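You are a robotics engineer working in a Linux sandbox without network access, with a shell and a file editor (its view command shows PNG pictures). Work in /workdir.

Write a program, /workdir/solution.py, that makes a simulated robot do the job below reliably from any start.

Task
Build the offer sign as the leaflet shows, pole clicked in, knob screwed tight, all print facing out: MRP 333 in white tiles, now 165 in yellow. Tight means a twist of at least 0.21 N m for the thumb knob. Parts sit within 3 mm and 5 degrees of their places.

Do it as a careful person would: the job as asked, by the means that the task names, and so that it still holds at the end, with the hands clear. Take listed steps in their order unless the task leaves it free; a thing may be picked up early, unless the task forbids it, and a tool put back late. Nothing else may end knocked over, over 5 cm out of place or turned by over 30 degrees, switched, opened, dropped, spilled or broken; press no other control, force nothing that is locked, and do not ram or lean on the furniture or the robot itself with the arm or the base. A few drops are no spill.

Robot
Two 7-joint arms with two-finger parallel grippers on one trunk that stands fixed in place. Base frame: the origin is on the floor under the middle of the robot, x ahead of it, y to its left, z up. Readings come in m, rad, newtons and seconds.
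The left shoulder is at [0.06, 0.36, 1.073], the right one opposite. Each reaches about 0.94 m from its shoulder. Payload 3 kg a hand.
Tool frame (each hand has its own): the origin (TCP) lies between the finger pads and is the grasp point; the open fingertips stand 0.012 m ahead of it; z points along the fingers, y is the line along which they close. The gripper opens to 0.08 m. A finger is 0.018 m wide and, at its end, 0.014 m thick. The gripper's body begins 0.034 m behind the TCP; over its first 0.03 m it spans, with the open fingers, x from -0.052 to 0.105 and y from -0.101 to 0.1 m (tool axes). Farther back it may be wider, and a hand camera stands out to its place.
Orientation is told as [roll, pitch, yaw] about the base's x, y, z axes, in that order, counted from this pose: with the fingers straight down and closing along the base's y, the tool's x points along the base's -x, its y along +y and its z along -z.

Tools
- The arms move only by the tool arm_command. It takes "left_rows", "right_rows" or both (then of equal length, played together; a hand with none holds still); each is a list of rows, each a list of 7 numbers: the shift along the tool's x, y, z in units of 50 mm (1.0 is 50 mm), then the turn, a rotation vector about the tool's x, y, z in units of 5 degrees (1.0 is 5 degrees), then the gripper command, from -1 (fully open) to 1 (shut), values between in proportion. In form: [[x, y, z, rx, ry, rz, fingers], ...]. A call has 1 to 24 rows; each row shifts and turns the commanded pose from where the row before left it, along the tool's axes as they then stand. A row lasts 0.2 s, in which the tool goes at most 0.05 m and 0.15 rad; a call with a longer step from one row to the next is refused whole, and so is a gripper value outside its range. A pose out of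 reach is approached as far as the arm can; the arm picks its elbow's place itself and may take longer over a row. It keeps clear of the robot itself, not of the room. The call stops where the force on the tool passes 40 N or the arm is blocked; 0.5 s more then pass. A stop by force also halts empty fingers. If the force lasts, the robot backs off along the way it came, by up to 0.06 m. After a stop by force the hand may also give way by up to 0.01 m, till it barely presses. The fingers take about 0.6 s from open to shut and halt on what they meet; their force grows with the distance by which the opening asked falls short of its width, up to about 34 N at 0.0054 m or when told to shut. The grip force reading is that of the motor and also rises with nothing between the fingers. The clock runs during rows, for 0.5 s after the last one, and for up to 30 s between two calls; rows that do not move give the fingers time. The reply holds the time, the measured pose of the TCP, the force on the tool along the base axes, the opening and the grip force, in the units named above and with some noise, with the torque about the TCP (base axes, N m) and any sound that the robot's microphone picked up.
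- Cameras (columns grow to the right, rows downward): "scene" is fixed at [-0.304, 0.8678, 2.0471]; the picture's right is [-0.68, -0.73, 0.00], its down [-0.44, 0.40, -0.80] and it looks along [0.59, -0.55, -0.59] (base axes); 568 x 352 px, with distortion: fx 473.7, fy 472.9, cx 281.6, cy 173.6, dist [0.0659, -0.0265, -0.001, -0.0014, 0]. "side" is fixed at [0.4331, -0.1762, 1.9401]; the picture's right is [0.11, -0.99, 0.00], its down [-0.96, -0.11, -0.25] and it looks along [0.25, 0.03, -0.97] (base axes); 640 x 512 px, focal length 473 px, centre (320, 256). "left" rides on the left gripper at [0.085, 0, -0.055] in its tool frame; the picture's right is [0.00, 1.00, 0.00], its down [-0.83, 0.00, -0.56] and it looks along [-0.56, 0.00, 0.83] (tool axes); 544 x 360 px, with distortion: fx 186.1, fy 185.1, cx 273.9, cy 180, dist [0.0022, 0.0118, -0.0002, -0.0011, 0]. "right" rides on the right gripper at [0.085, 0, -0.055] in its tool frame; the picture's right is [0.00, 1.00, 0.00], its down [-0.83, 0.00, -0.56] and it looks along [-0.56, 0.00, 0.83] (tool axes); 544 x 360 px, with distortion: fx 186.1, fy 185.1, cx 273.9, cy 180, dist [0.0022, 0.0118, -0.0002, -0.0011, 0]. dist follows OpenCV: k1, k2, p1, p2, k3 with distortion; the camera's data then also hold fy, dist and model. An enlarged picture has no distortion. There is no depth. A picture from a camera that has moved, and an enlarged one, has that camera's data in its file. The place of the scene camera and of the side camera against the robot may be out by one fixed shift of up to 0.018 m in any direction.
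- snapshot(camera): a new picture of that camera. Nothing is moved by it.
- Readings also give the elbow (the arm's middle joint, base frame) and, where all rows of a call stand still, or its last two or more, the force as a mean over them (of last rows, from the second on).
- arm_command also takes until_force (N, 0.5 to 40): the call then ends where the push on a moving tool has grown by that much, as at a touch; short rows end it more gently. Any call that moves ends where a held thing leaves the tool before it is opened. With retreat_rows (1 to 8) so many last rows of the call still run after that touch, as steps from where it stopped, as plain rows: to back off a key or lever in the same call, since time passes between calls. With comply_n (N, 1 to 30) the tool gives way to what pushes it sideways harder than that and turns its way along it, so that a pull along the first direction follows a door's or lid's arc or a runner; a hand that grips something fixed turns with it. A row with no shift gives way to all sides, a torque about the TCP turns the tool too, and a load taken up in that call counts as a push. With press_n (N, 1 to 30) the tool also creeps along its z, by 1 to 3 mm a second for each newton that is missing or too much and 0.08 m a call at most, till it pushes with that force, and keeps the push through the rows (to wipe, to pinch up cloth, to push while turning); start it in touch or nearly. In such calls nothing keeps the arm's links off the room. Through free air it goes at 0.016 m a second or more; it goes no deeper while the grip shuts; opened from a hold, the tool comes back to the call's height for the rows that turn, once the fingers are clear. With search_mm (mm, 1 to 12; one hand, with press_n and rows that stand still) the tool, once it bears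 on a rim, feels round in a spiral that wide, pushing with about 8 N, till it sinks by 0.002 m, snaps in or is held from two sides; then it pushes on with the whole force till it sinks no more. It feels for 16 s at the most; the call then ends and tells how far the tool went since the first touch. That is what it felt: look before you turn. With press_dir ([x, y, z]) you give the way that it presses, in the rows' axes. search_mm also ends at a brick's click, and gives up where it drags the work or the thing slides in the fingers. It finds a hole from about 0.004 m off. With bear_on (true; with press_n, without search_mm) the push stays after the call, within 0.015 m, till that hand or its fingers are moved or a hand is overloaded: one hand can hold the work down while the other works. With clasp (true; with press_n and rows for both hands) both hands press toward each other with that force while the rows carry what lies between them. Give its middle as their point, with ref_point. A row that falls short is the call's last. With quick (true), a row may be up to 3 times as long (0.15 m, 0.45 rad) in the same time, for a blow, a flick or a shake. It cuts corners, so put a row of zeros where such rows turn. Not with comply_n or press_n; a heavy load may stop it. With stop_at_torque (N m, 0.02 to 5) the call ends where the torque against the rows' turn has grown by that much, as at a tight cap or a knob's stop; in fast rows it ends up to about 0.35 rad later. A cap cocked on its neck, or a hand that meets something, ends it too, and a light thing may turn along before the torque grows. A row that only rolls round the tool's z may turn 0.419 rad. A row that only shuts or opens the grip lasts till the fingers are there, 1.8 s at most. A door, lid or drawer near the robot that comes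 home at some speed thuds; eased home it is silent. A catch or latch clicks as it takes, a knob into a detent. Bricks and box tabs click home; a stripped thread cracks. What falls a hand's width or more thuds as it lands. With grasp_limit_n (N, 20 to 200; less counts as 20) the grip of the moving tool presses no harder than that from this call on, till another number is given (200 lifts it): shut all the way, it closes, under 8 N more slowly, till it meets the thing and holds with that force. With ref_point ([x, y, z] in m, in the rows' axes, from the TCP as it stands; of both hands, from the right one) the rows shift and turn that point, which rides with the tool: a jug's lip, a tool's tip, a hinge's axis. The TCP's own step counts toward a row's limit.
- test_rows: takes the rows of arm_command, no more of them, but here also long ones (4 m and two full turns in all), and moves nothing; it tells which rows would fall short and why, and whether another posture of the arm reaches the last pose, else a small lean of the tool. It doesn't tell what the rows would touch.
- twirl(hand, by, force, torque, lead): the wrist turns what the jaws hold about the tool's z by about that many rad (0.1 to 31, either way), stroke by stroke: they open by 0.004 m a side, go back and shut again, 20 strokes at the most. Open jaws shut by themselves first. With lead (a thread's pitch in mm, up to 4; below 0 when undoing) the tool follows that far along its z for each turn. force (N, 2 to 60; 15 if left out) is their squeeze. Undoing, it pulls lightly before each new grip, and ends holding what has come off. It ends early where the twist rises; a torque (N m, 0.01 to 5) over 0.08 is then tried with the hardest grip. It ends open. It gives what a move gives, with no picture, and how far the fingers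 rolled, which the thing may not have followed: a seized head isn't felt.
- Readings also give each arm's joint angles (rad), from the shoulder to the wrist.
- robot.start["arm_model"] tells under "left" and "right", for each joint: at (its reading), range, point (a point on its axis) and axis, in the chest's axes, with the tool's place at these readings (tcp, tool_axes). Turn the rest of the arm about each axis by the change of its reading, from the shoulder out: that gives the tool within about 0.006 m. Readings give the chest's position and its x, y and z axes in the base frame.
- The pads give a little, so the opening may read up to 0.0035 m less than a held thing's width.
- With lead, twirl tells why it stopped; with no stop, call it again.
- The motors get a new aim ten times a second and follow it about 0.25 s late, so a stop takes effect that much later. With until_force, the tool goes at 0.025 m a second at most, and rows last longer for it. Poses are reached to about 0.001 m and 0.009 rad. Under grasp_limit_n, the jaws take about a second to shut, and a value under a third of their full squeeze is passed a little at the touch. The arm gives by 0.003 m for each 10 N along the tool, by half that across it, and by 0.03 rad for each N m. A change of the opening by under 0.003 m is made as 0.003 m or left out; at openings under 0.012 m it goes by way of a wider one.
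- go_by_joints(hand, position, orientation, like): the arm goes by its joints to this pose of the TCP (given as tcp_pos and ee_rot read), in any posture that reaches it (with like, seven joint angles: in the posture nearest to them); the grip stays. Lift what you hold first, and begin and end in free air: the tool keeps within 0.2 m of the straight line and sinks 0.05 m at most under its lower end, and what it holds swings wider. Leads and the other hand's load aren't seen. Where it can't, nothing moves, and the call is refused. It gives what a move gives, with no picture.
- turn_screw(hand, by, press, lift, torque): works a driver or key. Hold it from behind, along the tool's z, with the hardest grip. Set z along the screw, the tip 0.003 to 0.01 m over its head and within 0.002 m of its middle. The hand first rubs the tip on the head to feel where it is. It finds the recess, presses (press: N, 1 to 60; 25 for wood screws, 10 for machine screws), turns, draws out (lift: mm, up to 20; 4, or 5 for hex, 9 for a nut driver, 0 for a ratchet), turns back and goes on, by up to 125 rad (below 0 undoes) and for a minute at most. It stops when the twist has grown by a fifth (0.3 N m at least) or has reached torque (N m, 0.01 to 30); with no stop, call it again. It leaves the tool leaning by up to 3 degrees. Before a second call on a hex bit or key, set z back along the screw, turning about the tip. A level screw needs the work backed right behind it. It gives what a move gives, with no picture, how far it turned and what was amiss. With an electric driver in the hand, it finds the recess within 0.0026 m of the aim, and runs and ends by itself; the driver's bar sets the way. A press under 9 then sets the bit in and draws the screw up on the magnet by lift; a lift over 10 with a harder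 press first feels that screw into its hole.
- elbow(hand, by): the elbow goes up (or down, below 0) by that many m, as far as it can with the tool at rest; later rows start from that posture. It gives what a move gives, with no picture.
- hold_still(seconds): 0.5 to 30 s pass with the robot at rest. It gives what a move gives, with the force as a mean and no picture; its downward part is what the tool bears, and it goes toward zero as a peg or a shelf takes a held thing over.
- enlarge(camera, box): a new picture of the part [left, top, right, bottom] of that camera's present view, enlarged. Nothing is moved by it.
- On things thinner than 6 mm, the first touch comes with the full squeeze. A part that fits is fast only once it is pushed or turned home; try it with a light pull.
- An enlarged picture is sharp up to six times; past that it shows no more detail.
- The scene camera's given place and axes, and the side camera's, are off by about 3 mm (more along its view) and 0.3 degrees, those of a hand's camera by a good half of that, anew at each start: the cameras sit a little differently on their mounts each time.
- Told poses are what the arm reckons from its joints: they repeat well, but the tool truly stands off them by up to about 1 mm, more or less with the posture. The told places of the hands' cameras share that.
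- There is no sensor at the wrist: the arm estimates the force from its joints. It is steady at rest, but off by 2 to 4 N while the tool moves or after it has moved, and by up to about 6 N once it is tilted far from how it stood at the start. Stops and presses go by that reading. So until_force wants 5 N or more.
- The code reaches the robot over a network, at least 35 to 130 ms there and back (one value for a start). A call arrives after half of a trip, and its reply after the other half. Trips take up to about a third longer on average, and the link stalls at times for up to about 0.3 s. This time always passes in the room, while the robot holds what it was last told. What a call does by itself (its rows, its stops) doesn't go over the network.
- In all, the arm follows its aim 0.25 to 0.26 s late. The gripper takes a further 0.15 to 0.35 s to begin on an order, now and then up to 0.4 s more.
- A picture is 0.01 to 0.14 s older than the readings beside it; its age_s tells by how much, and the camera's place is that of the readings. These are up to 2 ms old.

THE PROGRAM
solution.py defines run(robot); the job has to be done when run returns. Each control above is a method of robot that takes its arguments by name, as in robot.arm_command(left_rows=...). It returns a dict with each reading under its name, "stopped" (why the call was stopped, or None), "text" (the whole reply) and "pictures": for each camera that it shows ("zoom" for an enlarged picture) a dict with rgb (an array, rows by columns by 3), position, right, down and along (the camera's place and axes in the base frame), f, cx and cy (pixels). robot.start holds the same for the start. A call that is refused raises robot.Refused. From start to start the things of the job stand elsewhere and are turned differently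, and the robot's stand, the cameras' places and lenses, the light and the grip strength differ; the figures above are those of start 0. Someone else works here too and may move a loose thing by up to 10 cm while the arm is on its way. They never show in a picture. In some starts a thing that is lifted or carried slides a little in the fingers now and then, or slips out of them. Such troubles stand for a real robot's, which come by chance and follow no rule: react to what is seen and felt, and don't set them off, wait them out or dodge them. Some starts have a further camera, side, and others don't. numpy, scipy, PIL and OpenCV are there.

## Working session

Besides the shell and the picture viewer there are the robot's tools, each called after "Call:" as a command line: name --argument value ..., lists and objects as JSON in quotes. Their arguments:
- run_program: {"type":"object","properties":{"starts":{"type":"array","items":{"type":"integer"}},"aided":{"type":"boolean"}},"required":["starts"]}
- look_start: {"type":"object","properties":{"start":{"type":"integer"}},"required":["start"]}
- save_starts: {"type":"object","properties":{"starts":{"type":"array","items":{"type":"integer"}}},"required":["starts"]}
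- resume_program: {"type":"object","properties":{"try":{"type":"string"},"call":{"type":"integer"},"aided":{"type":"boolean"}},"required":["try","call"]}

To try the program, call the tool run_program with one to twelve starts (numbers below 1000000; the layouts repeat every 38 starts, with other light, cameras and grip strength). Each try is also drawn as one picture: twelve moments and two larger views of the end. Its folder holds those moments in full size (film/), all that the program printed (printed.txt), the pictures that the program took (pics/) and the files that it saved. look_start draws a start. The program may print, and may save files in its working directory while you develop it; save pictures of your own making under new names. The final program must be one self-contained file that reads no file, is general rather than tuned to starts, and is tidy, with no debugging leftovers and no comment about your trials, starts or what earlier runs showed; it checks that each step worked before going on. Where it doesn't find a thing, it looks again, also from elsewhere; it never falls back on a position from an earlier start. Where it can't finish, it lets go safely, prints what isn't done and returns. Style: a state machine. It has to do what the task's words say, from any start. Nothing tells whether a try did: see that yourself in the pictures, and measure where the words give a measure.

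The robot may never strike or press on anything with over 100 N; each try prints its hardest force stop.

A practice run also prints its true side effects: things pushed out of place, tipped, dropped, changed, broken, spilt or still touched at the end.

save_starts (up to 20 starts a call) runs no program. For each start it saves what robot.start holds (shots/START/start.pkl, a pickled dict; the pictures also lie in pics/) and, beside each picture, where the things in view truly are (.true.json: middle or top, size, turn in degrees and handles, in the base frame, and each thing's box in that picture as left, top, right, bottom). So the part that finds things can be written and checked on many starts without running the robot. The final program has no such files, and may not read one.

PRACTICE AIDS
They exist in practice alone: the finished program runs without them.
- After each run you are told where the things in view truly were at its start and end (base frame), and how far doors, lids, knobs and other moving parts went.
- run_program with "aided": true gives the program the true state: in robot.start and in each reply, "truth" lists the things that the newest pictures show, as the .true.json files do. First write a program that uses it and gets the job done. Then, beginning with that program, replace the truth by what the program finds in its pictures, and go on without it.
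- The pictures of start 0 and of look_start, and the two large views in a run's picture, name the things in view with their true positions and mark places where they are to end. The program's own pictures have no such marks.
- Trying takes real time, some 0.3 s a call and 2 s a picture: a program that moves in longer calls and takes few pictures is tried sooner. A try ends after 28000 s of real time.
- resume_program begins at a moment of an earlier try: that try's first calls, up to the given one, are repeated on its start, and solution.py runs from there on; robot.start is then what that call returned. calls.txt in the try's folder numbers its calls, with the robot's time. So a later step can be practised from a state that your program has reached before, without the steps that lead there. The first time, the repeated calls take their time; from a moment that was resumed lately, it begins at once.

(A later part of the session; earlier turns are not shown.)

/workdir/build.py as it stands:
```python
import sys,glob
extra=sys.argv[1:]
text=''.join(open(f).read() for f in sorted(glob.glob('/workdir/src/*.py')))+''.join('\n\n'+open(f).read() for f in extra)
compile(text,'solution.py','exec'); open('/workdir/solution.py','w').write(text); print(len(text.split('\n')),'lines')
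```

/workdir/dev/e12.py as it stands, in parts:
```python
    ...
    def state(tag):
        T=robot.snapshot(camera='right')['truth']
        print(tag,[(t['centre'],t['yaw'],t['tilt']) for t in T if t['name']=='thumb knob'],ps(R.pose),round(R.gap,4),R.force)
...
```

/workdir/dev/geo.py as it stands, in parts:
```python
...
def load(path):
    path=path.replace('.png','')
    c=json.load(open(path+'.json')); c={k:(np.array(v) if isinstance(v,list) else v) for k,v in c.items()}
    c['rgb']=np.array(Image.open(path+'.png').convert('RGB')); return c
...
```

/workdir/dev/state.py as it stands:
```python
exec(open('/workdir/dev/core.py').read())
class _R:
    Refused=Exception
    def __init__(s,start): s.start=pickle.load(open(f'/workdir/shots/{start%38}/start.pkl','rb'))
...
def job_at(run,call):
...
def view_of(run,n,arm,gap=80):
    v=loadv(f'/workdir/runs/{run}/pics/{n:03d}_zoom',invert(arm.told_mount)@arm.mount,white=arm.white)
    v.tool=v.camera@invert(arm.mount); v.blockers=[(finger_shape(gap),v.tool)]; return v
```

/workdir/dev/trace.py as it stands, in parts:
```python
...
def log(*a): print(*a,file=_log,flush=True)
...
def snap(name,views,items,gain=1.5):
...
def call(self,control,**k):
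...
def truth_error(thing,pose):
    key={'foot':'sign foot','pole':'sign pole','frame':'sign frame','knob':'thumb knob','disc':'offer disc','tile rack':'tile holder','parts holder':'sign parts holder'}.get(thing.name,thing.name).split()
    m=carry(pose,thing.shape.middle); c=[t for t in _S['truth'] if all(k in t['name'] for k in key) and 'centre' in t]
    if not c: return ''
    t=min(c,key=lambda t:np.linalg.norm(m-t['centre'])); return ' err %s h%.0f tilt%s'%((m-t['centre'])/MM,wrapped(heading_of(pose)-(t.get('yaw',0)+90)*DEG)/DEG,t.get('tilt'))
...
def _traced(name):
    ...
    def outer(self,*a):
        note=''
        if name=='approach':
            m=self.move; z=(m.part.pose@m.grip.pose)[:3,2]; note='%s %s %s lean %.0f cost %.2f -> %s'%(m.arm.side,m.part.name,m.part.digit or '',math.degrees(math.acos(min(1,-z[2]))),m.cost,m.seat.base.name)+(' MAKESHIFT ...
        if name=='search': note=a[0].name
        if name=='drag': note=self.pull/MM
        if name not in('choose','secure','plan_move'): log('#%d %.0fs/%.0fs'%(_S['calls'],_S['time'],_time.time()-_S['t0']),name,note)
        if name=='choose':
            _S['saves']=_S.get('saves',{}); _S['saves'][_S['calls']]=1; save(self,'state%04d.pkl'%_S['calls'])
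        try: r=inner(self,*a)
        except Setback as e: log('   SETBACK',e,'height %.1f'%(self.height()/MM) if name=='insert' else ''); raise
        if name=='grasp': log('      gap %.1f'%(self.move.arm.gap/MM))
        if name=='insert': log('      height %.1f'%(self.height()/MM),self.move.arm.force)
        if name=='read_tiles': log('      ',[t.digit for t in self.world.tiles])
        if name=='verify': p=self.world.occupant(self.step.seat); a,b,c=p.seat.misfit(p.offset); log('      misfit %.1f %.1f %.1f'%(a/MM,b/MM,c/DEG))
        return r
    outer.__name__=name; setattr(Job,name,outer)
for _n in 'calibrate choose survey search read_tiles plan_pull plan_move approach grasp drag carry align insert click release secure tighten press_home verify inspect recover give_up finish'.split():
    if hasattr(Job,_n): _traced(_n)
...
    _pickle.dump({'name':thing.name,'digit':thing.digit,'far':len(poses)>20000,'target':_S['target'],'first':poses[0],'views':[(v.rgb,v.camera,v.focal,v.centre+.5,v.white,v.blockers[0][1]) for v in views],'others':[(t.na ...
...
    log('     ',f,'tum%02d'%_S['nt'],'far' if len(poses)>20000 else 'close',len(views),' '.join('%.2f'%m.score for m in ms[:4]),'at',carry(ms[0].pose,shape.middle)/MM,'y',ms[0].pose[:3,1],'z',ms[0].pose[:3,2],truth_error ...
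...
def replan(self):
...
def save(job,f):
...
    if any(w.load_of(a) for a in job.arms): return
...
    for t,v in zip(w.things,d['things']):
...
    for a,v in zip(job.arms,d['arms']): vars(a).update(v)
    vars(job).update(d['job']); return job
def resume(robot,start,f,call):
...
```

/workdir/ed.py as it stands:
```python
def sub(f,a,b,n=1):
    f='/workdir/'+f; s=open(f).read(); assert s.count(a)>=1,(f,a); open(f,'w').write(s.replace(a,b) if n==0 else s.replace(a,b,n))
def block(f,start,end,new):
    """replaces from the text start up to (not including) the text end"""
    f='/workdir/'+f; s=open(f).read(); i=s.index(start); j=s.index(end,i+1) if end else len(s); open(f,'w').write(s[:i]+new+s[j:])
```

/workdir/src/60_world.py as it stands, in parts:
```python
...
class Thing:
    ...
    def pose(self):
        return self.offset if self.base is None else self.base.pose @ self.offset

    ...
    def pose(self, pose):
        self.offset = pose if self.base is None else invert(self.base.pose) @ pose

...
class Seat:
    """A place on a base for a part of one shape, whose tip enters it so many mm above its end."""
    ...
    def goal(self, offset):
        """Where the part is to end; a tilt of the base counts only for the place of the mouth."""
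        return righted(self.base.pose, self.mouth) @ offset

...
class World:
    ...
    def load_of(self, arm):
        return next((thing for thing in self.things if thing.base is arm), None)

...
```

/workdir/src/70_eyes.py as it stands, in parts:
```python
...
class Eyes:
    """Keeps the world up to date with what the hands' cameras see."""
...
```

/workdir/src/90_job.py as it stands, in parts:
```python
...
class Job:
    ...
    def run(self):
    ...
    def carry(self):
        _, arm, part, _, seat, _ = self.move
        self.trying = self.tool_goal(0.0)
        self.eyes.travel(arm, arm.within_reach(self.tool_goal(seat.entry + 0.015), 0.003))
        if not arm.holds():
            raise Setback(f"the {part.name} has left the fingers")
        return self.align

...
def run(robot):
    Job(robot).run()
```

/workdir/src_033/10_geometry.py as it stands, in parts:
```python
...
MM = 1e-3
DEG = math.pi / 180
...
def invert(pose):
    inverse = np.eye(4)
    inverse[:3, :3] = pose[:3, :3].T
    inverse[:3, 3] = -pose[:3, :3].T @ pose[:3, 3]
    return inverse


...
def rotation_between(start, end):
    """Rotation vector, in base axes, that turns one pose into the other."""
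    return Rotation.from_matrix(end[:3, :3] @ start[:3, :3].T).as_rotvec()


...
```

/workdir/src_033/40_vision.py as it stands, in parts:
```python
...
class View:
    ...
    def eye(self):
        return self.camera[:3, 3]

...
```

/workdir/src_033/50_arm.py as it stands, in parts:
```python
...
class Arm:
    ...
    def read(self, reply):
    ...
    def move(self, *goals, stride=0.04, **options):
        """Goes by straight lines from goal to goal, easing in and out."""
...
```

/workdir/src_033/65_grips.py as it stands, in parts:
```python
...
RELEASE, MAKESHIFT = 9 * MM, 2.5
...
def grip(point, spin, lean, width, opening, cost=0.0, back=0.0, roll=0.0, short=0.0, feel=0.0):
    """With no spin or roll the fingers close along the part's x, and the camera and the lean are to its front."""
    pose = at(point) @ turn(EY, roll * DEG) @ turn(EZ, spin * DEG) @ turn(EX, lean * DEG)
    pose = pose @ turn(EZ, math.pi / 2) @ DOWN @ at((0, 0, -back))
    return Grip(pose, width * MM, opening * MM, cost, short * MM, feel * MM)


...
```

```bash
cd /workdir
python3 - <<'E'
from ed import *
f='dev/trace.py'
block(f,'def save(job,f):',None,'''_tumble=tumble
def tumble(shape,poses,views,others,chance):
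    t0=_time.time(); ms=_tumble(shape,poses,views,others,chance); thing=_S['sought']; w=_S['world']; _S['nt']=_S.get('nt',0)+1
    _pickle.dump({'name':thing.name,'digit':thing.digit,'far':len(poses)>20000,'target':_S['target'],'first':poses[0],'views':[(v.rgb,v.camera,v.focal,v.centre+.5,v.white,v.blockers[0][1]) for v in views],'others':[(t.name,t.pose) for t in w.things if t.known and t is not thing],'truth':_S['truth']},open('tum%02d.pkl'%_S['nt'],'wb'))
    if not ms: log('      tumble nothing'); return ms
    f=snap('tumble '+thing.name,views,[(shape,ms[0].pose)])
    log('     ',f,'tum%02d'%_S['nt'],'far' if len(poses)>20000 else 'close',len(views),' '.join('%.2f'%m.score for m in ms[:4]),'at',carry(ms[0].pose,shape.middle)/MM,'y',ms[0].pose[:3,1],'z',ms[0].pose[:3,2],truth_error(thing,ms[0].pose),'%.0fs'%(_time.time()-t0)); return ms
_look_round=Eyes.look_round
def look_round(self,part,target):
    _S.update(sought=part,world=self.world,target=target); ok=_look_round(self,part,target)
    log('      look_round',ok,'%.2f'%_S['fit'].score,truth_error(part,part.pose) if ok else ''); return ok
Eyes.look_round=look_round
_replan=Job.replan
def replan(self):
    r=_replan(self); log('      replan',r,self.move.seat.base.name,'cost %.2f'%self.move.cost); return r
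Job.replan=replan
def save(job,f):
    w=job.world; seats=[s.seat for s in job.steps]
    if any(w.load_of(a) for a in job.arms): return
    code=lambda s:None if s is None else seats.index(s) if s in seats else (w.things.index(s.base),s.offsets[0],s.entry/MM,s.tip/MM)
    _pickle.dump({'things':[dict(vars(t),shape=None,base=w.things.index(t.base) if t.base else None,seat=code(t.seat)) for t in w.things],
      'arms':[{k:v for k,v in vars(a).items() if k not in('robot','grip')} for a in job.arms],'job':{k:getattr(job,k) for k in('foot_placed','knob_sought','drags')}},open(f,'wb'))
def restore(job,f):
    d=_pickle.load(open(f,'rb')); w=job.world; seats=[s.seat for s in job.steps]
    for t,v in zip(w.things,d['things']):
        s=v['seat']; vars(t).update(v,shape=t.shape,base=None if v['base'] is None else w.things[v['base']],seat=None if s is None else seats[s] if isinstance(s,int) else Seat(w.things[s[0]],t.shape,*s[1:]))
    for a,v in zip(job.arms,d['arms']): vars(a).update(v)
    vars(job).update(d['job']); return job
def resume(robot,start,f,call):
    robot.start=_pickle.load(open(f'/workdir/shots/{start%38}/start.pkl','rb')); job=restore(Job(robot),f); job.calibrate=job.choose; _S['calls']=call; return job
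''')
sub(f,"read_tiles plan_pull approach","read_tiles plan_pull plan_move approach")
sub(f,"if name not in('choose','secure'):","if name not in('choose','secure','plan_move'):")
sub(f,"note='%s %s %s lean %.0f cost %.2f -> %s'%(m.arm.side,m.part.name,m.part.digit or '',math.degrees(math.acos(min(1,-z[2]))),m.cost,m.seat.base.name)","note='%s %s %s lean %.0f cost %.2f -> %s'%(m.arm.side,m.part.name,m.part.digit or '',math.degrees(math.acos(min(1,-z[2]))),m.cost,m.seat.base.name)+(' MAKESHIFT at %s z%s w%.0f put lean %.0f'%(m.grip.pose[:3,3]/MM,m.grip.pose[:3,2],m.grip.width/MM,math.degrees(math.acos(min(1,-(m.seat.goal(m.offset)@m.grip.pose)[2,2])))) if m.grip.cost>2 else '')")
block('dev/state.py','def job_at','def view_of','''_t=open('/workdir/dev/trace.py').read(); import pickle as _pickle; exec(_t[_t.index('def restore'):_t.index('def resume')])
def job_at(run,call):
    return restore(Job(_R(int(run.split('start')[1]))),f'/workdir/runs/{run}/state{call:04d}.pkl')
''')
E
cat > dev/drops.py <<'E'
# practice only: opens the fingers in mid-carry, to exercise the recovery
import zlib as _zlib
_D={'armed':None,'todo':None}
DROP_WEIGHTS=[2,1,2,1,1,1,1,1,1,2,2]; DROP_COUNT=4
_carry=Job.carry
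def carry_(self):
    if _D['todo'] is None:
        _D['rng']=np.random.default_rng(_zlib.crc32(self.arms[0].robot.start['pictures']['left']['rgb'].tobytes())); p=np.array(DROP_WEIGHTS,float)
        _D['todo']=set(_D['rng'].choice(11,DROP_COUNT,replace=False,p=p/p.sum()).tolist()); log('DROPS',sorted(_D['todo']))
    n=self.steps.index(self.step)
    if n in _D['todo']: _D['todo'].remove(n); _D['armed']=self.move.arm
    try: return _carry(self)
    finally: _D['armed']=None
carry_.__name__='carry'; Job.carry=carry_
_follow=Arm.follow
def follow(self,poses,**k):
    if _D['armed'] is not self: return _follow(self,poses,**k)
    _D['armed']=None; n=max(1,int(len(poses)*_D['rng'].uniform(.05,.7))); poses=poses[:n+3]; first=max(0,len(poses)-24)
    if first: _follow(self,poses[:first])
    steps=[invert(a)@b for a,b in zip([self.aim,*poses[first:]],poses[first:])]; wide=1-2*min(self.gap+.014,.08)/.08
    rows=[[*s[:3,3]/.05,*rotation_between(np.eye(4),s)/(5*DEG),wide if i+first>=n-2 else 1] for i,s in enumerate(steps)]
    self.call('arm_command',**{self.side+'_rows':np.array(rows).tolist()})
    r=self.read(self.call('arm_command',**{self.side+'_rows':[[0,0,0,0,0,0,1]]})); self.aim=poses[-1]
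    log('   FORCED DROP at',poses[min(n,len(poses)-1)][:3,3]/MM,'gap',self.gap); return dict(r,stopped='the held thing left the tool')
Arm.follow=follow
E
python3 build.py dev/trace.py dev/drops.py && cp -r src src_033
```

```text
2688 lines
```

Call:
run_program --starts '[0,1,2,6,7,8,11,13,19,20,21,24]' --aided true

```text
start 0: the program ran to its end; ended at 477 s after 208 calls; force stops 0; side effects: none; picture: runs/033_start0/film.png
truly, at the start (base frame, m): sign foot middle [0.785, -0.107, 0.9], turned -101.0 degrees; sign frame middle [0.814, -0.353, 0.944], turned -90.0 degrees; name plate middle [0.695, -0.305, 0.906], turned -90.0 degrees; offer disc middle [0.715, -0.415, 0.929], turned -90.0 degrees; white number three tile middle [0.702, 0.299, 0.905], turned -90.0 degrees; white number three tile middle [0.702, 0.185, 0.905], turned -90.0 degrees; white number three tile middle [0.702, 0.071, 0.905], turned -90.0 degrees; yellow number one tile middle [0.758, 0.185, 0.914], turned -90.0 degrees; yellow number six tile middle [0.758, 0.071, 0.914], turned -90.0 degrees; yellow number five tile middle [0.758, 0.299, 0.914], turned -90.0 degrees; sign pole middle [0.85, -0.493, 0.974], turned -90.0 degrees; thumb knob middle [0.657, -0.395, 0.888], turned -45.0 degrees; white number eight tile middle [0.702, 0.242, 0.905], turned -90.0 degrees; white number two tile middle [0.702, 0.128, 0.905], turned -90.0 degrees; yellow number seven tile middle [0.758, 0.242, 0.914], turned -90.0 degrees; yellow number eight tile middle [0.758, 0.128, 0.914], turned -90.0 degrees
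truly, at the end (base frame, m): sign foot middle [0.727, -0.11, 0.9], turned -101.0 degrees; sign frame middle [0.814, -0.353, 0.944], turned -90.0 degrees; name plate middle [0.695, -0.305, 0.906], turned -90.0 degrees; offer disc middle [0.715, -0.415, 0.929], turned -90.0 degrees; white number three tile middle [0.702, 0.299, 0.905], turned -90.0 degrees; white number three tile middle [0.702, 0.185, 0.905], turned -90.0 degrees; white number three tile middle [0.702, 0.071, 0.905], turned -90.0 degrees; yellow number one tile middle [0.758, 0.185, 0.914], turned -90.0 degrees; yellow number six tile middle [0.758, 0.071, 0.914], turned -90.0 degrees; yellow number five tile middle [0.758, 0.299, 0.914], turned -90.0 degrees; sign pole middle [0.978, -0.488, 0.884], turned -156.0 degrees; thumb knob middle [0.657, -0.395, 0.888], turned -45.0 degrees
truly, parts that move: spray bottle trigger turns from 0 (shut) to 20 (open) degrees: -0 at the start, -0 to -0 on the way, -0 at the end
Setback: the right arm was stopped: the held thing left the tool.
Setback: no hand can bring the pole to its place.
Setback: no hand can bring the pole to its place.
Setback: no hand can bring the pole to its place.
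Setback: no hand can bring the pole to its place.
Setback: no hand can bring the pole to its place.
Setback: no hand can bring the pole to its place.
Setback: no hand can bring the pole to its place.
Setback: no hand can bring the pole to its place.
Setback: no hand can bring the pole to its place.
Setback: no hand can bring the pole to its place.
Setback: no hand can bring the pole to its place.
Setback: no hand can bring the pole to its place.
Not done: pole clicked into the foot; frame on the pole; knob screwed tight; yellow 1 in the now row; yellow 6 in the now row; yellow 5 in the now row; white 3 in the MRP row; white 3 in the MRP row; white 3 in the MRP row; name plate in the frame; disc in the frame.

start 1: the program ran to its end; ended at 1843 s after 795 calls; force stops 0; side effects: none; picture: runs/033_start1/film.png
truly, at the start (base frame, m): sign foot middle [0.759, -0.046, 0.9], turned -91.0 degrees; sign frame middle [0.761, -0.287, 0.944], turned -93.0 degrees; name plate middle [0.644, -0.234, 0.906], turned -93.0 degrees; offer disc middle [0.659, -0.344, 0.929], turned -93.0 degrees; white number three tile middle [0.652, 0.349, 0.905], turned -90.0 degrees; white number three tile middle [0.652, 0.235, 0.905], turned -90.0 degrees; white number three tile middle [0.652, 0.121, 0.905], turned -90.0 degrees; yellow number one tile middle [0.708, 0.235, 0.914], turned -90.0 degrees; yellow number six tile middle [0.708, 0.121, 0.914], turned -90.0 degrees; yellow number five tile middle [0.708, 0.349, 0.914], turned -90.0 degrees; sign pole middle [0.79, -0.429, 0.974], turned -93.0 degrees; thumb knob middle [0.913, -0.4, 0.888], turned -25.0 degrees; white number two tile middle [0.652, 0.178, 0.905], turned -90.0 degrees; white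 number eight tile middle [0.652, 0.292, 0.905], turned -90.0 degrees; yellow number eight tile middle [0.708, 0.178, 0.914], turned -90.0 degrees; yellow number seven tile middle [0.708, 0.292, 0.914], turned -90.0 degrees
truly, at the end (base frame, m): sign foot middle [0.707, -0.047, 0.9], turned -90.0 degrees; sign frame middle [0.756, -0.286, 0.944], turned -92.0 degrees; name plate middle [0.644, -0.234, 0.906], turned -93.0 degrees; offer disc middle [0.659, -0.344, 0.929], turned -93.0 degrees; white number three tile middle [0.652, 0.349, 0.905], turned -90.0 degrees; white number three tile middle [0.652, 0.235, 0.905], turned -90.0 degrees; white number three tile middle [0.652, 0.121, 0.905], turned -90.0 degrees; yellow number one tile middle [0.708, 0.235, 0.914], turned -90.0 degrees; yellow number six tile middle [0.708, 0.121, 0.914], turned -90.0 degrees; yellow number five tile middle [0.708, 0.349, 0.914], turned -90.0 degrees; sign pole middle [0.829, -0.287, 0.884], turned -2.0 degrees; thumb knob middle [0.913, -0.4, 0.888], turned -25.0 degrees; white number eight tile middle [0.652, 0.292, 0.905], turned -90.0 degrees
truly, parts that move: spray bottle trigger turns from 0 (shut) to 20 (open) degrees: -0 at the start, -0 to -0 on the way, -0 at the end
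Setback: the right arm was stopped: the held thing left the tool.
Setback: no hand can bring the pole to its place.
Setback: no hand can bring the pole to its place.
Setback: no hand can bring the pole to its place.
Setback: no hand can bring the pole to its place.
Setback: no hand can bring the pole to its place.
Setback: no hand can bring the pole to its place.
Setback: no hand can bring the pole to its place.
Setback: no hand can bring the pole to its place.
Setback: no hand can bring the pole to its place.
Setback: no hand can bring the pole to its place.
Setback: no hand can bring the pole to its place.
Setback: no hand can bring the pole to its place.
Not done: pole clicked into the foot; frame on the pole; knob screwed tight; yellow 1 in the now row; yellow 6 in the now row; yellow 5 in the now row; white 3 in the MRP row; white 3 in the MRP row; white 3 in the MRP row; name plate in the frame; disc in the frame.

start 2: the program ran to its end; ended at 1043 s after 447 calls; force stops 0; side effects: none; picture: runs/033_start2/film.png
truly, at the start (base frame, m): sign foot middle [0.764, 0.04, 0.9], turned -75.0 degrees; sign frame middle [0.814, -0.203, 0.944], turned -90.0 degrees; name plate middle [0.695, -0.155, 0.906], turned -90.0 degrees; offer disc middle [0.715, -0.265, 0.929], turned -90.0 degrees; white number three tile middle [0.702, 0.449, 0.905], turned -90.0 degrees; white number three tile middle [0.702, 0.335, 0.905], turned -90.0 degrees; white number three tile middle [0.702, 0.221, 0.905], turned -90.0 degrees; yellow number one tile middle [0.758, 0.335, 0.914], turned -90.0 degrees; yellow number six tile middle [0.758, 0.221, 0.914], turned -90.0 degrees; yellow number five tile middle [0.758, 0.449, 0.914], turned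 -90.0 degrees; sign pole middle [0.85, -0.343, 0.974], turned -90.0 degrees; thumb knob middle [0.882, -0.422, 0.888], turned 46.0 degrees; white number eight tile middle [0.702, 0.392, 0.905], turned -90.0 degrees; white number two tile middle [0.702, 0.278, 0.905], turned -90.0 degrees; yellow number seven tile middle [0.758, 0.392, 0.914], turned -90.0 degrees; number tile holder middle [0.73, 0.335, 0.887], turned -90.0 degrees
truly, at the end (base frame, m): sign foot middle [0.716, 0.054, 0.9], turned -58.0 degrees; sign frame middle [0.669, -0.017, 0.917], turned -23.0 degrees; name plate middle [0.694, -0.156, 0.907], turned -90.0 degrees; offer disc middle [0.715, -0.265, 0.929], turned -90.0 degrees; white number three tile middle [0.702, 0.449, 0.905], turned -90.0 degrees; white number three tile middle [0.702, 0.335, 0.905], turned -90.0 degrees; white number three tile middle [0.702, 0.221, 0.905], turned -90.0 degrees; yellow number one tile middle [0.758, 0.335, 0.914], turned -90.0 degrees; yellow number six tile middle [0.758, 0.221, 0.914], turned -90.0 degrees; yellow number five tile middle [0.758, 0.449, 0.914], turned -90.0 degrees; sign pole middle [0.752, 0.076, 0.979], turned -148.0 degrees; thumb knob middle [0.882, -0.422, 0.888], turned 46.0 degrees; white number eight tile middle [0.702, 0.392, 0.905], turned -90.0 degrees
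truly, parts that move: spray bottle trigger turns from 0 (shut) to 20 (open) degrees: -0 at the start, -0 to -0 on the way, -0 at the end
Setback: the foot is not where it was.
Setback: the right arm was stopped: the held thing left the tool.
Setback: the fingers met something over the pole.
Setback: the right arm was stopped: the held thing left the tool.
The frame is nowhere to be seen.
Not done: frame on the pole; knob screwed tight; yellow 1 in the now row; yellow 6 in the now row; yellow 5 in the now row; white 3 in the MRP row; white 3 in the MRP row; white 3 in the MRP row; name plate in the frame; disc in the frame.

start 6: the program ran to its end; ended at 949 s after 356 calls; force stops 0; side effects: none; picture: runs/033_start6/film.png
truly, at the start (base frame, m): sign foot middle [0.709, 0.092, 0.9], turned -103.0 degrees; sign frame middle [0.764, -0.153, 0.944], turned -90.0 degrees; name plate middle [0.645, -0.105, 0.906], turned -90.0 degrees; offer disc middle [0.665, -0.215, 0.929], turned -90.0 degrees; white number three tile middle [0.652, 0.499, 0.905], turned -90.0 degrees; white number three tile middle [0.652, 0.385, 0.905], turned -90.0 degrees; white number three tile middle [0.652, 0.271, 0.905], turned -90.0 degrees; yellow number one tile middle [0.708, 0.385, 0.914], turned -90.0 degrees; yellow number six tile middle [0.708, 0.271, 0.914], turned -90.0 degrees; yellow number five tile middle [0.708, 0.499, 0.914], turned -90.0 degrees; sign pole middle [0.8, -0.293, 0.974], turned -90.0 degrees; thumb knob middle [0.905, -0.2, 0.888], turned -132.0 degrees; white number two tile middle [0.652, 0.328, 0.905], turned -90.0 degrees; white number eight tile middle [0.652, 0.442, 0.905], turned -90.0 degrees; yellow number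 eight tile middle [0.708, 0.328, 0.914], turned -90.0 degrees; yellow number seven tile middle [0.708, 0.442, 0.914], turned -90.0 degrees
truly, at the end (base frame, m): sign foot middle [0.69, 0.093, 0.9], turned -103.0 degrees; sign frame middle [0.7, 0.09, 1.003], turned -102.0 degrees; name plate middle [0.645, -0.105, 0.906], turned -90.0 degrees; offer disc middle [0.665, -0.215, 0.929], turned -90.0 degrees; white number three tile middle [0.652, 0.499, 0.905], turned -90.0 degrees; white number three tile middle [0.651, 0.385, 0.906], turned -90.0 degrees; white number three tile middle [0.652, 0.271, 0.905], turned -90.0 degrees; yellow number one tile middle [0.669, 0.373, 0.904], turned -162.0 degrees; yellow number six tile middle [0.708, 0.271, 0.914], turned -90.0 degrees; yellow number five tile middle [0.708, 0.499, 0.914], turned -90.0 degrees; sign pole middle [0.731, 0.084, 0.979], turned -102.0 degrees; thumb knob middle [0.731, 0.084, 1.073], turned -144.0 degrees; white number eight tile middle [0.652, 0.442, 0.905], turned -90.0 degrees; white number two tile middle [0.652, 0.328, 0.905], turned -90.0 degrees; yellow number seven tile middle [0.708, 0.442, 0.914], turned -90.0 degrees; number tile holder middle [0.68, 0.385, 0.887], turned -90.0 degrees
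truly, parts that move: spray bottle trigger turns from 0 (shut) to 20 (open) degrees: -0 at the start, -0 to -0 on the way, -0 at the end
Setback: the left arm was stopped: the held thing left the tool.
Setback: no hand can bring the yellow tile to its place.
Setback: no hand can bring the yellow tile to its place.
Setback: no hand can bring the yellow tile to its place.
Setback: no hand can bring the yellow tile to its place.
Setback: no hand can bring the yellow tile to its place.
Setback: no hand can bring the yellow tile to its place.
Setback: no hand can bring the yellow tile to its place.
Setback: no hand can bring the yellow tile to its place.
Setback: no hand can bring the yellow tile to its place.
Setback: no hand can bring the yellow tile to its place.
Setback: no hand can bring the yellow tile to its place.
Setback: no hand can bring the yellow tile to its place.
Not done: yellow 1 in the now row; yellow 6 in the now row; yellow 5 in the now row; white 3 in the MRP row; white 3 in the MRP row; white 3 in the MRP row; name plate in the frame; disc in the frame.

start 7: the program ran to its end; ended at 769 s after 355 calls; force stops 0; side effects: none; picture: runs/033_start7/film.png
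truly, at the start (base frame, m): sign foot middle [0.683, 0.031, 0.9], turned -83.0 degrees; sign frame middle [0.714, -0.203, 0.944], turned -90.0 degrees; name plate middle [0.595, -0.155, 0.906], turned -90.0 degrees; offer disc middle [0.615, -0.265, 0.929], turned -90.0 degrees; white number three tile middle [0.602, 0.449, 0.905], turned -90.0 degrees; white number three tile middle [0.602, 0.335, 0.905], turned -90.0 degrees; white number three tile middle [0.602, 0.221, 0.905], turned -90.0 degrees; yellow number one tile middle [0.658, 0.335, 0.914], turned -90.0 degrees; yellow number six tile middle [0.658, 0.221, 0.914], turned -90.0 degrees; yellow number five tile middle [0.658, 0.449, 0.914], turned -90.0 degrees; sign pole middle [0.75, -0.343, 0.974], turned -90.0 degrees; thumb knob middle [0.555, -0.335, 0.888], turned 99.0 degrees; white number two tile middle [0.602, 0.278, 0.905], turned -90.0 degrees; white number eight tile middle [0.602, 0.392, 0.905], turned -90.0 degrees; yellow number eight tile middle [0.658, 0.278, 0.914], turned -90.0 degrees; yellow number seven tile middle [0.658, 0.392, 0.914], turned -90.0 degrees
truly, at the end (base frame, m): sign foot middle [0.683, 0.031, 0.9], turned -83.0 degrees; sign frame middle [0.694, 0.033, 1.003], turned -83.0 degrees; name plate middle [0.595, -0.155, 0.906], turned -90.0 degrees; offer disc middle [0.615, -0.265, 0.929], turned -90.0 degrees; white number three tile middle [0.602, 0.449, 0.905], turned -90.0 degrees; white number three tile middle [0.602, 0.335, 0.905], turned -90.0 degrees; white number three tile middle [0.602, 0.221, 0.905], turned -90.0 degrees; yellow number one tile middle [0.658, 0.335, 0.915], turned -90.0 degrees; yellow number six tile middle [0.658, 0.221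, 0.914], turned -90.0 degrees; yellow number five tile middle [0.658, 0.449, 0.914], turned -90.0 degrees; sign pole middle [0.725, 0.036, 0.979], turned -173.0 degrees; thumb knob middle [0.725, 0.036, 1.073], turned 89.0 degrees; white number eight tile middle [0.602, 0.392, 0.905], turned -90.0 degrees; yellow number seven tile middle [0.658, 0.392, 0.914], turned -90.0 degrees; number tile holder middle [0.63, 0.335, 0.887], turned -90.0 degrees; white number two tile middle [0.602, 0.278, 0.905], turned -90.0 degrees
truly, parts that move: spray bottle trigger turns from 0 (shut) to 20 (open) degrees: -0 at the start, -0 to -0 on the way, -0 at the end
Setback: the right arm was stopped: the held thing left the tool.
Setback: the left arm was stopped: the held thing left the tool.
Setback: the left arm was stopped: stopped in row 12 (left hand): the held thing left the tool; the commanded pose is now the measured one.
Setback: the yellow tile is not where it was.
Setback: the yellow tile did not go in.
Setback: the left arm fell short.
Setback: the left arm fell short.
Setback: arm_command was refused: row 1 steps farther than a row can; nothing moved.
Setback: the left arm fell short.
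Setback: the left arm fell short.
Setback: the left arm fell short.
Setback: the left arm fell short.
Setback: the left arm fell short.
Setback: arm_command was refused: row 1 steps farther than a row can; nothing moved.
Not done: yellow 1 in the now row; yellow 6 in the now row; yellow 5 in the now row; white 3 in the MRP row; white 3 in the MRP row; white 3 in the MRP row; name plate in the frame; disc in the frame.

start 8: the program ran to its end; ended at 1478 s after 643 calls; force stops 0; side effects: none; picture: runs/033_start8/film.png
truly, at the start (base frame, m): sign foot middle [0.677, 0.0, 0.9], turned -94.0 degrees; sign frame middle [0.714, -0.253, 0.944], turned -90.0 degrees; name plate middle [0.595, -0.205, 0.906], turned -90.0 degrees; offer disc middle [0.615, -0.315, 0.929], turned -90.0 degrees; white number three tile middle [0.602, 0.399, 0.905], turned -90.0 degrees; white number three tile middle [0.602, 0.285, 0.905], turned -90.0 degrees; white number three tile middle [0.602, 0.171, 0.905], turned -90.0 degrees; yellow number one tile middle [0.658, 0.285, 0.914], turned -90.0 degrees; yellow number six tile middle [0.658, 0.171, 0.914], turned -90.0 degrees; yellow number five tile middle [0.658, 0.399, 0.914], turned -90.0 degrees; sign pole middle [0.75, -0.393, 0.974], turned -90.0 degrees; thumb knob middle [0.75, -0.457, 0.888], turned -138.0 degrees; sign parts holder middle [0.67, -0.275, 0.895], turned -90.0 degrees; white number two tile middle [0.602, 0.228, 0.905], turned -90.0 degrees; white number eight tile middle [0.602, 0.342, 0.905], turned -90.0 degrees; yellow number eight tile middle [0.658, 0.228, 0.914], turned -90.0 degrees
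truly, at the end (base frame, m): sign foot middle [0.677, 0.0, 0.9], turned -94.0 degrees; sign frame middle [0.712, -0.251, 0.944], turned -90.0 degrees; name plate middle [0.595, -0.205, 0.906], turned -90.0 degrees; offer disc middle [0.615, -0.315, 0.929], turned -90.0 degrees; white number three tile middle [0.602, 0.399, 0.905], turned -90.0 degrees; white number three tile middle [0.602, 0.285, 0.905], turned -90.0 degrees; white number three tile middle [0.602, 0.171, 0.905], turned -90.0 degrees; yellow number one tile middle [0.658, 0.285, 0.914], turned -90.0 degrees; yellow number six tile middle [0.658, 0.171, 0.914], turned -90.0 degrees; yellow number five tile middle [0.658, 0.399, 0.914], turned -90.0 degrees; sign pole middle [0.719, -0.003, 0.979], turned -5.0 degrees; thumb knob middle [0.75, -0.457, 0.888], turned -138.0 degrees; white number eight tile middle [0.602, 0.342, 0.905], turned -90.0 degrees; yellow number seven tile middle [0.658, 0.342, 0.914], turned -90.0 degrees; number tile holder middle [0.63, 0.285, 0.887], turned -90.0 degrees; white number two tile middle [0.602, 0.228, 0.905], turned -90.0 degrees
truly, parts that move: spray bottle trigger turns from 0 (shut) to 20 (open) degrees: -0 at the start, -0 to -0 on the way, -0 at the end
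Setback: the right arm was stopped: the held thing left the tool.
Setback: the pole is not where it was.
Setback: the pole is not where it was.
Setback: the pole is not where it was.
Setback: the pole is not where it was.
Setback: the pole is not where it was.
Setback: the right arm has no free way.
Setback: the right arm has no free way.
Setback: the right arm has no free way.
Setback: the right arm has no free way.
Setback: the right arm has no free way.
Setback: the right arm has no free way.
Setback: the right arm has no free way.
Setback: the right arm has no free way.
Setback: the right arm has no free way.
Setback: the right arm has no free way.
Not done: pole clicked into the foot; frame on the pole; knob screwed tight; yellow 1 in the now row; yellow 6 in the now row; yellow 5 in the now row; white 3 in the MRP row; white 3 in the MRP row; white 3 in the MRP row; name plate in the frame; disc in the frame.

start 11: the program ran to its end; ended at 566 s after 268 calls; force stops 0; side effects: none; picture: runs/033_start11/film.png
truly, at the start (base frame, m): sign foot middle [0.717, -0.109, 0.9], turned -95.0 degrees; sign frame middle [0.849, -0.421, 0.943], turned 2.0 degrees; name plate middle [0.645, -0.305, 0.906], turned -90.0 degrees; offer disc middle [0.665, -0.415, 0.929], turned -90.0 degrees; white number three tile middle [0.652, 0.299, 0.905], turned -90.0 degrees; white number three tile middle [0.652, 0.185, 0.905], turned -90.0 degrees; white number three tile middle [0.652, 0.071, 0.905], turned -90.0 degrees; yellow number one tile middle [0.708, 0.185, 0.914], turned -90.0 degrees; yellow number six tile middle [0.708, 0.071, 0.914], turned -90.0 degrees; yellow number five tile middle [0.708, 0.299, 0.914], turned -90.0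 degrees; sign pole middle [0.8, -0.493, 0.974], turned -90.0 degrees; thumb knob middle [0.644, -0.58, 0.888], turned -152.0 degrees; white number eight tile middle [0.652, 0.242, 0.905], turned -90.0 degrees; white number two tile middle [0.652, 0.128, 0.905], turned -90.0 degrees; yellow number seven tile middle [0.708, 0.242, 0.914], turned -90.0 degrees; number tile holder middle [0.68, 0.185, 0.887], turned -90.0 degrees
truly, at the end (base frame, m): sign foot middle [0.704, -0.109, 0.9], turned -95.0 degrees; sign frame middle [0.652, 0.188, 0.936], turned -160.0 degrees; name plate middle [0.645, -0.305, 0.906], turned -90.0 degrees; offer disc middle [0.665, -0.415, 0.929], turned -90.0 degrees; white number three tile middle [0.65, 0.314, 0.905], turned -88.0 degrees; white number three tile middle [0.654, 0.199, 0.905], turned -88.0 degrees; white number three tile middle [0.658, 0.086, 0.905], turned -88.0 degrees; yellow number one tile middle [0.711, 0.202, 0.914], turned -88.0 degrees; yellow number six tile middle [0.714, 0.088, 0.914], turned -88.0 degrees; yellow number five tile middle [0.705, 0.329, 0.919], turned -88.0 degrees; sign pole middle [0.746, -0.113, 0.979], turned -5.0 degrees; thumb knob middle [0.644, -0.58, 0.888], turned -152.0 degrees; white number eight tile middle [0.652, 0.257, 0.905], turned -88.0 degrees
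truly, parts that move: spray bottle trigger turns from 0 (shut) to 20 (open) degrees: -0 at the start, -0 to -0 on the way, -0 at the end
Setback: the right arm was stopped: the held thing left the tool.
Setback: the pole is not where it was.
Setback: the pole is not where it was.
Setback: the right arm fell short.
Setback: the right arm fell short.
Setback: the right arm fell short.
Setback: the right arm fell short.
Setback: the pole is not where it was.
The pole is nowhere to be seen.
Not done: pole clicked into the foot; frame on the pole; knob screwed tight; yellow 1 in the now row; yellow 6 in the now row; yellow 5 in the now row; white 3 in the MRP row; white 3 in the MRP row; white 3 in the MRP row; name plate in the frame; disc in the frame.

start 13: the program ran to its end; ended at 1262 s after 612 calls; force stops 0; side effects: none; picture: runs/033_start13/film.png
truly, at the start (base frame, m): sign foot middle [0.781, -0.06, 0.9], turned -108.0 degrees; sign frame middle [0.814, -0.303, 0.944], turned -90.0 degrees; name plate middle [0.695, -0.255, 0.906], turned -90.0 degrees; offer disc middle [0.715, -0.365, 0.929], turned -90.0 degrees; white number three tile middle [0.702, 0.349, 0.905], turned -90.0 degrees; white number three tile middle [0.702, 0.235, 0.905], turned -90.0 degrees; white number three tile middle [0.702, 0.121, 0.905], turned -90.0 degrees; yellow number one tile middle [0.758, 0.235, 0.914], turned -90.0 degrees; yellow number six tile middle [0.758, 0.121, 0.914], turned -90.0 degrees; yellow number five tile middle [0.758, 0.349, 0.914], turned -90.0 degrees; sign pole middle [0.85, -0.443, 0.974], turned -90.0 degrees; thumb knob middle [0.783, -0.503, 0.888], turned 57.0 degrees; white number eight tile middle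 [0.702, 0.292, 0.905], turned -90.0 degrees; white number two tile middle [0.702, 0.178, 0.905], turned -90.0 degrees; yellow number seven tile middle [0.758, 0.292, 0.914], turned -90.0 degrees; yellow number eight tile middle [0.758, 0.178, 0.914], turned -90.0 degrees
truly, at the end (base frame, m): sign foot middle [0.723, -0.063, 0.9], turned -108.0 degrees; sign frame middle [0.733, -0.067, 1.003], turned -107.0 degrees; name plate middle [0.695, -0.255, 0.906], turned -90.0 degrees; offer disc middle [0.715, -0.365, 0.929], turned -90.0 degrees; white number three tile middle [0.719, -0.068, 1.028], turned -107.0 degrees; white number three tile middle [0.709, -0.105, 1.028], turned -107.0 degrees; white number three tile middle [0.695, 0.171, 0.905], turned -90.0 degrees; yellow number one tile middle [0.704, -0.038, 0.977], turned -107.0 degrees; yellow number six tile middle [0.69, -0.084, 0.977], turned -107.0 degrees; yellow number five tile middle [0.676, -0.13, 0.977], turned -106.0 degrees; sign pole middle [0.763, -0.075, 0.979], turned -17.0 degrees; thumb knob middle [0.763, -0.075, 1.073], turned 50.0 degrees
Setback: the right arm was stopped: the held thing left the tool.
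Setback: the left arm was stopped: the held thing left the tool.
Setback: no hand can bring the white tile to its place.
Setback: no hand can bring the white tile to its place.
Setback: no hand can bring the white tile to its place.
Setback: no hand can bring the white tile to its place.
Setback: no hand can bring the white tile to its place.
Setback: no hand can bring the white tile to its place.
Setback: no hand can bring the white tile to its place.
Setback: no hand can bring the white tile to its place.
Setback: no hand can bring the white tile to its place.
Setback: no hand can bring the white tile to its place.
Setback: no hand can bring the white tile to its place.
Setback: no hand can bring the white tile to its place.
Not done: white 3 in the MRP row; name plate in the frame; disc in the frame.

start 19: the program ran to its end; ended at 1432 s after 811 calls; force stops 1, the hardest at 40 N; side effects: none; picture: runs/033_start19/film.png
truly, at the start (base frame, m): sign foot middle [0.768, 0.033, 0.9], turned -92.0 degrees; sign frame middle [0.814, -0.203, 0.944], turned -90.0 degrees; name plate middle [0.695, -0.155, 0.906], turned -90.0 degrees; offer disc middle [0.715, -0.265, 0.929], turned -90.0 degrees; white number three tile middle [0.702, 0.449, 0.905], turned -90.0 degrees; white number three tile middle [0.702, 0.335, 0.905], turned -90.0 degrees; white number three tile middle [0.702, 0.221, 0.905], turned -90.0 degrees; yellow number one tile middle [0.758, 0.335, 0.914], turned -90.0 degrees; yellow number six tile middle [0.758, 0.221, 0.914], turned -90.0 degrees; yellow number five tile middle [0.758, 0.449, 0.914], turned -90.0 degrees; sign pole middle [0.85, -0.343, 0.974], turned -90.0 degrees; thumb knob middle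 [0.96, -0.359, 0.888], turned -66.0 degrees; white number two tile middle [0.702, 0.278, 0.905], turned -90.0 degrees; white number eight tile middle [0.702, 0.392, 0.905], turned -90.0 degrees; sign parts holder middle [0.77, -0.225, 0.895], turned -90.0 degrees; yellow number eight tile middle [0.758, 0.278, 0.914], turned -90.0 degrees
truly, at the end (base frame, m): sign foot middle [0.705, 0.045, 0.9], turned -93.0 degrees; sign frame middle [0.716, 0.044, 1.003], turned -92.0 degrees; name plate middle [0.728, 0.087, 1.071], turned -92.0 degrees; offer disc middle [0.722, -0.023, 1.094], turned -92.0 degrees; white number three tile middle [0.702, 0.04, 1.028], turned -92.0 degrees; white number three tile middle [0.701, 0.002, 1.028], turned -93.0 degrees; white number three tile middle [0.699, -0.037, 1.028], turned -92.0 degrees; yellow number one tile middle [0.679, 0.065, 0.977], turned -92.0 degrees; yellow number six tile middle [0.676, 0.017, 0.977], turned -92.0 degrees; yellow number five tile middle [0.676, -0.031, 0.977], turned -92.0 degrees; sign pole middle [0.747, 0.042, 0.979], turned -92.0 degrees; thumb knob middle [0.747, 0.042, 1.073], turned -42.0 degrees; white number eight tile middle [0.703, 0.39, 0.905], turned -90.0 degrees
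truly, parts that move: spray bottle trigger turns from 0 (shut) to 20 (open) degrees: -0 at the start, -0 to -0 on the way, -0 at the end
Setback: the right arm was stopped: the held thing left the tool.
Setback: the left arm was stopped: the held thing left the tool.
Setback: the left arm was stopped: the held thing left the tool.
Setback: the white tile did not go in.
Setback: the white tile did not go in.
Setback: the white tile is the other way round.
Setback: the right arm was stopped: the held thing left the tool.
The sign is built.

start 20: the program ran to its end; ended at 826 s after 310 calls; force stops 0; side effects: sg frame on the floor; picture: runs/033_start20/film.png
truly, at the start (base frame, m): sign foot middle [0.773, -0.054, 0.9], turned -100.0 degrees; sign frame middle [0.806, -0.328, 0.944], turned 96.0 degrees; name plate middle [0.702, -0.275, 0.906], turned -93.0 degrees; offer disc middle [0.715, -0.386, 0.929], turned -93.0 degrees; white number three tile middle [0.702, 0.349, 0.905], turned -90.0 degrees; white number three tile middle [0.702, 0.235, 0.905], turned -90.0 degrees; white number three tile middle [0.702, 0.121, 0.905], turned -90.0 degrees; yellow number one tile middle [0.758, 0.235, 0.914], turned -90.0 degrees; yellow number six tile middle [0.758, 0.121, 0.914], turned -90.0 degrees; yellow number five tile middle [0.758, 0.349, 0.914], turned -90.0 degrees; sign pole middle [0.845, -0.471, 0.974], turned -93.0 degrees; thumb knob middle [0.976, -0.44, 0.888], turned -22.0 degrees; white number eight tile middle [0.702, 0.292, 0.905], turned -90.0 degrees; yellow number seven tile middle [0.758, 0.292, 0.914], turned -90.0 degrees; white number two tile middle [0.702, 0.178, 0.905], turned -90.0 degrees;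 number tile holder middle [0.73, 0.235, 0.887], turned -90.0 degrees
truly, at the end (base frame, m): sign foot middle [0.711, -0.057, 0.9], turned -100.0 degrees; sign frame middle [0.004, -0.705, 0.024], turned 59.0 degrees; name plate middle [0.702, -0.275, 0.906], turned -93.0 degrees; offer disc middle [0.715, -0.386, 0.929], turned -93.0 degrees; white number three tile middle [0.702, 0.349, 0.905], turned -90.0 degrees; white number three tile middle [0.702, 0.235, 0.905], turned -90.0 degrees; white number three tile middle [0.702, 0.121, 0.905], turned -90.0 degrees; yellow number one tile middle [0.758, 0.235, 0.914], turned -90.0 degrees; yellow number six tile middle [0.758, 0.121, 0.914], turned -90.0 degrees; yellow number five tile middle [0.758, 0.349, 0.914], turned -90.0 degrees; sign pole middle [0.752, -0.064, 0.979], turned -9.0 degrees; thumb knob middle [0.976, -0.44, 0.888], turned -22.0 degrees
truly, parts that move: spray bottle trigger turns from 0 (shut) to 20 (open) degrees: -0 at the start, -0 to -0 on the way, -0 at the end
Setback: the right arm was stopped: the held thing left the tool.
Setback: the right arm was stopped: the held thing left the tool.
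The frame is nowhere to be seen.
Not done: frame on the pole; knob screwed tight; yellow 1 in the now row; yellow 6 in the now row; yellow 5 in the now row; white 3 in the MRP row; white 3 in the MRP row; white 3 in the MRP row; name plate in the frame; disc in the frame.

start 21: the program ran to its end; ended at 1316 s after 517 calls; force stops 0; side effects: none; picture: runs/033_start21/film.png
truly, at the start (base frame, m): sign foot middle [0.67, -0.077, 0.9], turned -89.0 degrees; sign frame middle [0.664, -0.303, 0.944], turned -90.0 degrees; name plate middle [0.545, -0.255, 0.906], turned -90.0 degrees; offer disc middle [0.565, -0.365, 0.929], turned -90.0 degrees; white number three tile middle [0.552, 0.349, 0.905], turned -90.0 degrees; white number three tile middle [0.552, 0.235, 0.905], turned -90.0 degrees; white number three tile middle [0.552, 0.121, 0.905], turned -90.0 degrees; yellow number one tile middle [0.608, 0.235, 0.914], turned -90.0 degrees; yellow number six tile middle [0.608, 0.121, 0.914], turned -90.0 degrees; yellow number five tile middle [0.608, 0.349, 0.914], turned -90.0 degrees; sign pole middle [0.7, -0.443, 0.974], turned -90.0 degrees; thumb knob middle [0.806, -0.387, 0.888], turned -6.0 degrees; yellow number seven tile middle [0.608, 0.292, 0.914], turned -90.0 degrees; sign parts holder middle [0.62, -0.325, 0.895], turned -90.0 degrees; white number eight tile middle [0.552, 0.292, 0.905], turned -90.0 degrees; price card middle [0.866, 0.339, 1.214], turned -90.0 degrees
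truly, at the end (base frame, m): sign foot middle [0.67, -0.077, 0.9], turned -89.0 degrees; sign frame middle [0.68, -0.076, 1.003], turned -89.0 degrees; name plate middle [0.545, -0.255, 0.906], turned -90.0 degrees; offer disc middle [0.565, -0.365, 0.929], turned -90.0 degrees; white number three tile middle [0.525, 0.495, 0.878], turned 180.0 degrees; white number three tile middle [0.552, 0.235, 0.905], turned -90.0 degrees; white number three tile middle [0.552, 0.121, 0.905], turned -90.0 degrees; yellow number one tile middle [0.643, -0.058, 0.977], turned -89.0 degrees; yellow number six tile middle [0.644, -0.106, 0.977], turned -89.0 degrees; yellow number five tile middle [0.645, -0.155, 0.976], turned -89.0 degrees; sign pole middle [0.712, -0.076, 0.979], turned -89.0 degrees; thumb knob middle [0.712, -0.076, 1.073], turned -20.0 degrees; white number eight tile middle [0.552, 0.292, 0.905], turned -90.0 degrees; yellow number seven tile middle [0.608, 0.292, 0.914], turned -90.0 degrees; sign parts holder middle [0.62, -0.325, 0.895], turned -90.0 degrees; number tile holder middle [0.58, 0.235, 0.887], turned -90.0 degrees
truly, parts that move: spray bottle trigger turns from 0 (shut) to 20 (open) degrees: -0 at the start, -0 to -0 on the way, -0 at the end
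Setback: the right arm was stopped: the held thing left the tool.
Setback: the left arm was stopped: the held thing left the tool.
Setback: the frame is not where it was.
Setback: the frame is not where it was.
The frame is nowhere to be seen.
Not done: frame on the pole; white 3 in the MRP row; white 3 in the MRP row; white 3 in the MRP row; name plate in the frame; disc in the frame.

start 24: the program ran to its end; ended at 1484 s after 697 calls; force stops 0; side effects: sg name on the floor; picture: runs/033_start24/film.png
truly, at the start (base frame, m): sign foot middle [0.605, 0.036, 0.9], turned -102.0 degrees; sign frame middle [0.667, -0.215, 0.944], turned -90.0 degrees; name plate middle [0.548, -0.168, 0.906], turned -90.0 degrees; offer disc middle [0.568, -0.278, 0.929], turned -90.0 degrees; white number three tile middle [0.552, 0.449, 0.905], turned -90.0 degrees; white number three tile middle [0.552, 0.335, 0.905], turned -90.0 degrees; white number three tile middle [0.552, 0.221, 0.905], turned -90.0 degrees; yellow number one tile middle [0.608, 0.335, 0.914], turned -90.0 degrees; yellow number six tile middle [0.608, 0.221, 0.914], turned -90.0 degrees; yellow number five tile middle [0.608, 0.449, 0.914], turned -90.0 degrees; sign pole middle [0.704, -0.355, 0.974], turned -90.0 degrees; thumb knob middle [0.834, -0.252, 0.888], turned -178.0 degrees; white number two tile middle [0.552, 0.278, 0.905], turned -90.0 degrees; yellow number eight tile middle [0.608, 0.278, 0.914], turned -90.0 degrees; white number eight tile middle [0.552, 0.392, 0.905], turned -90.0 degrees; yellow number seven tile middle [0.608, 0.392, 0.914], turned -90.0 degrees
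truly, at the end (base frame, m): sign foot middle [0.606, 0.036, 0.9], turned -102.0 degrees; sign frame middle [0.616, 0.034, 1.003], turned -102.0 degrees; name plate middle [0.175, -0.272, 0.002], turned 53.0 degrees; offer disc middle [0.568, -0.278, 0.929], turned -90.0 degrees; white number three tile middle [0.602, 0.032, 1.028], turned -102.0 degrees; white number three tile middle [0.594, -0.005, 1.028], turned -102.0 degrees; white number three tile middle [0.587, -0.042, 1.028], turned -102.0 degrees; yellow number one tile middle [0.583, 0.06, 0.977], turned -102.0 degrees; yellow number six tile middle [0.573, 0.013, 0.977], turned -102.0 degrees; yellow number five tile middle [0.563, -0.034, 0.977], turned -102.0 degrees; sign pole middle [0.647, 0.028, 0.979], turned -102.0 degrees; thumb knob middle [0.647, 0.028, 1.073], turned -103.0 degrees; white number eight tile middle [0.552, 0.392, 0.905], turned -90.0 degrees; yellow number seven tile middle [0.608, 0.392, 0.914], turned -90.0 degrees; white number two tile middle [0.552, 0.278, 0.905], turned -90.0 degrees; number tile holder middle [0.58, 0.335, 0.887], turned -90.0 degrees
truly, parts that move: spray bottle trigger turns from 0 (shut) to 20 (open) degrees: -0 at the start, -0 to -0 on the way, -0 at the end
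Setback: the right arm was stopped: the held thing left the tool.
Setback: the left arm was stopped: the held thing left the tool.
Setback: the right arm was stopped: the held thing left the tool.
The name plate is nowhere to be seen.
Not done: name plate in the frame; disc in the frame.
```

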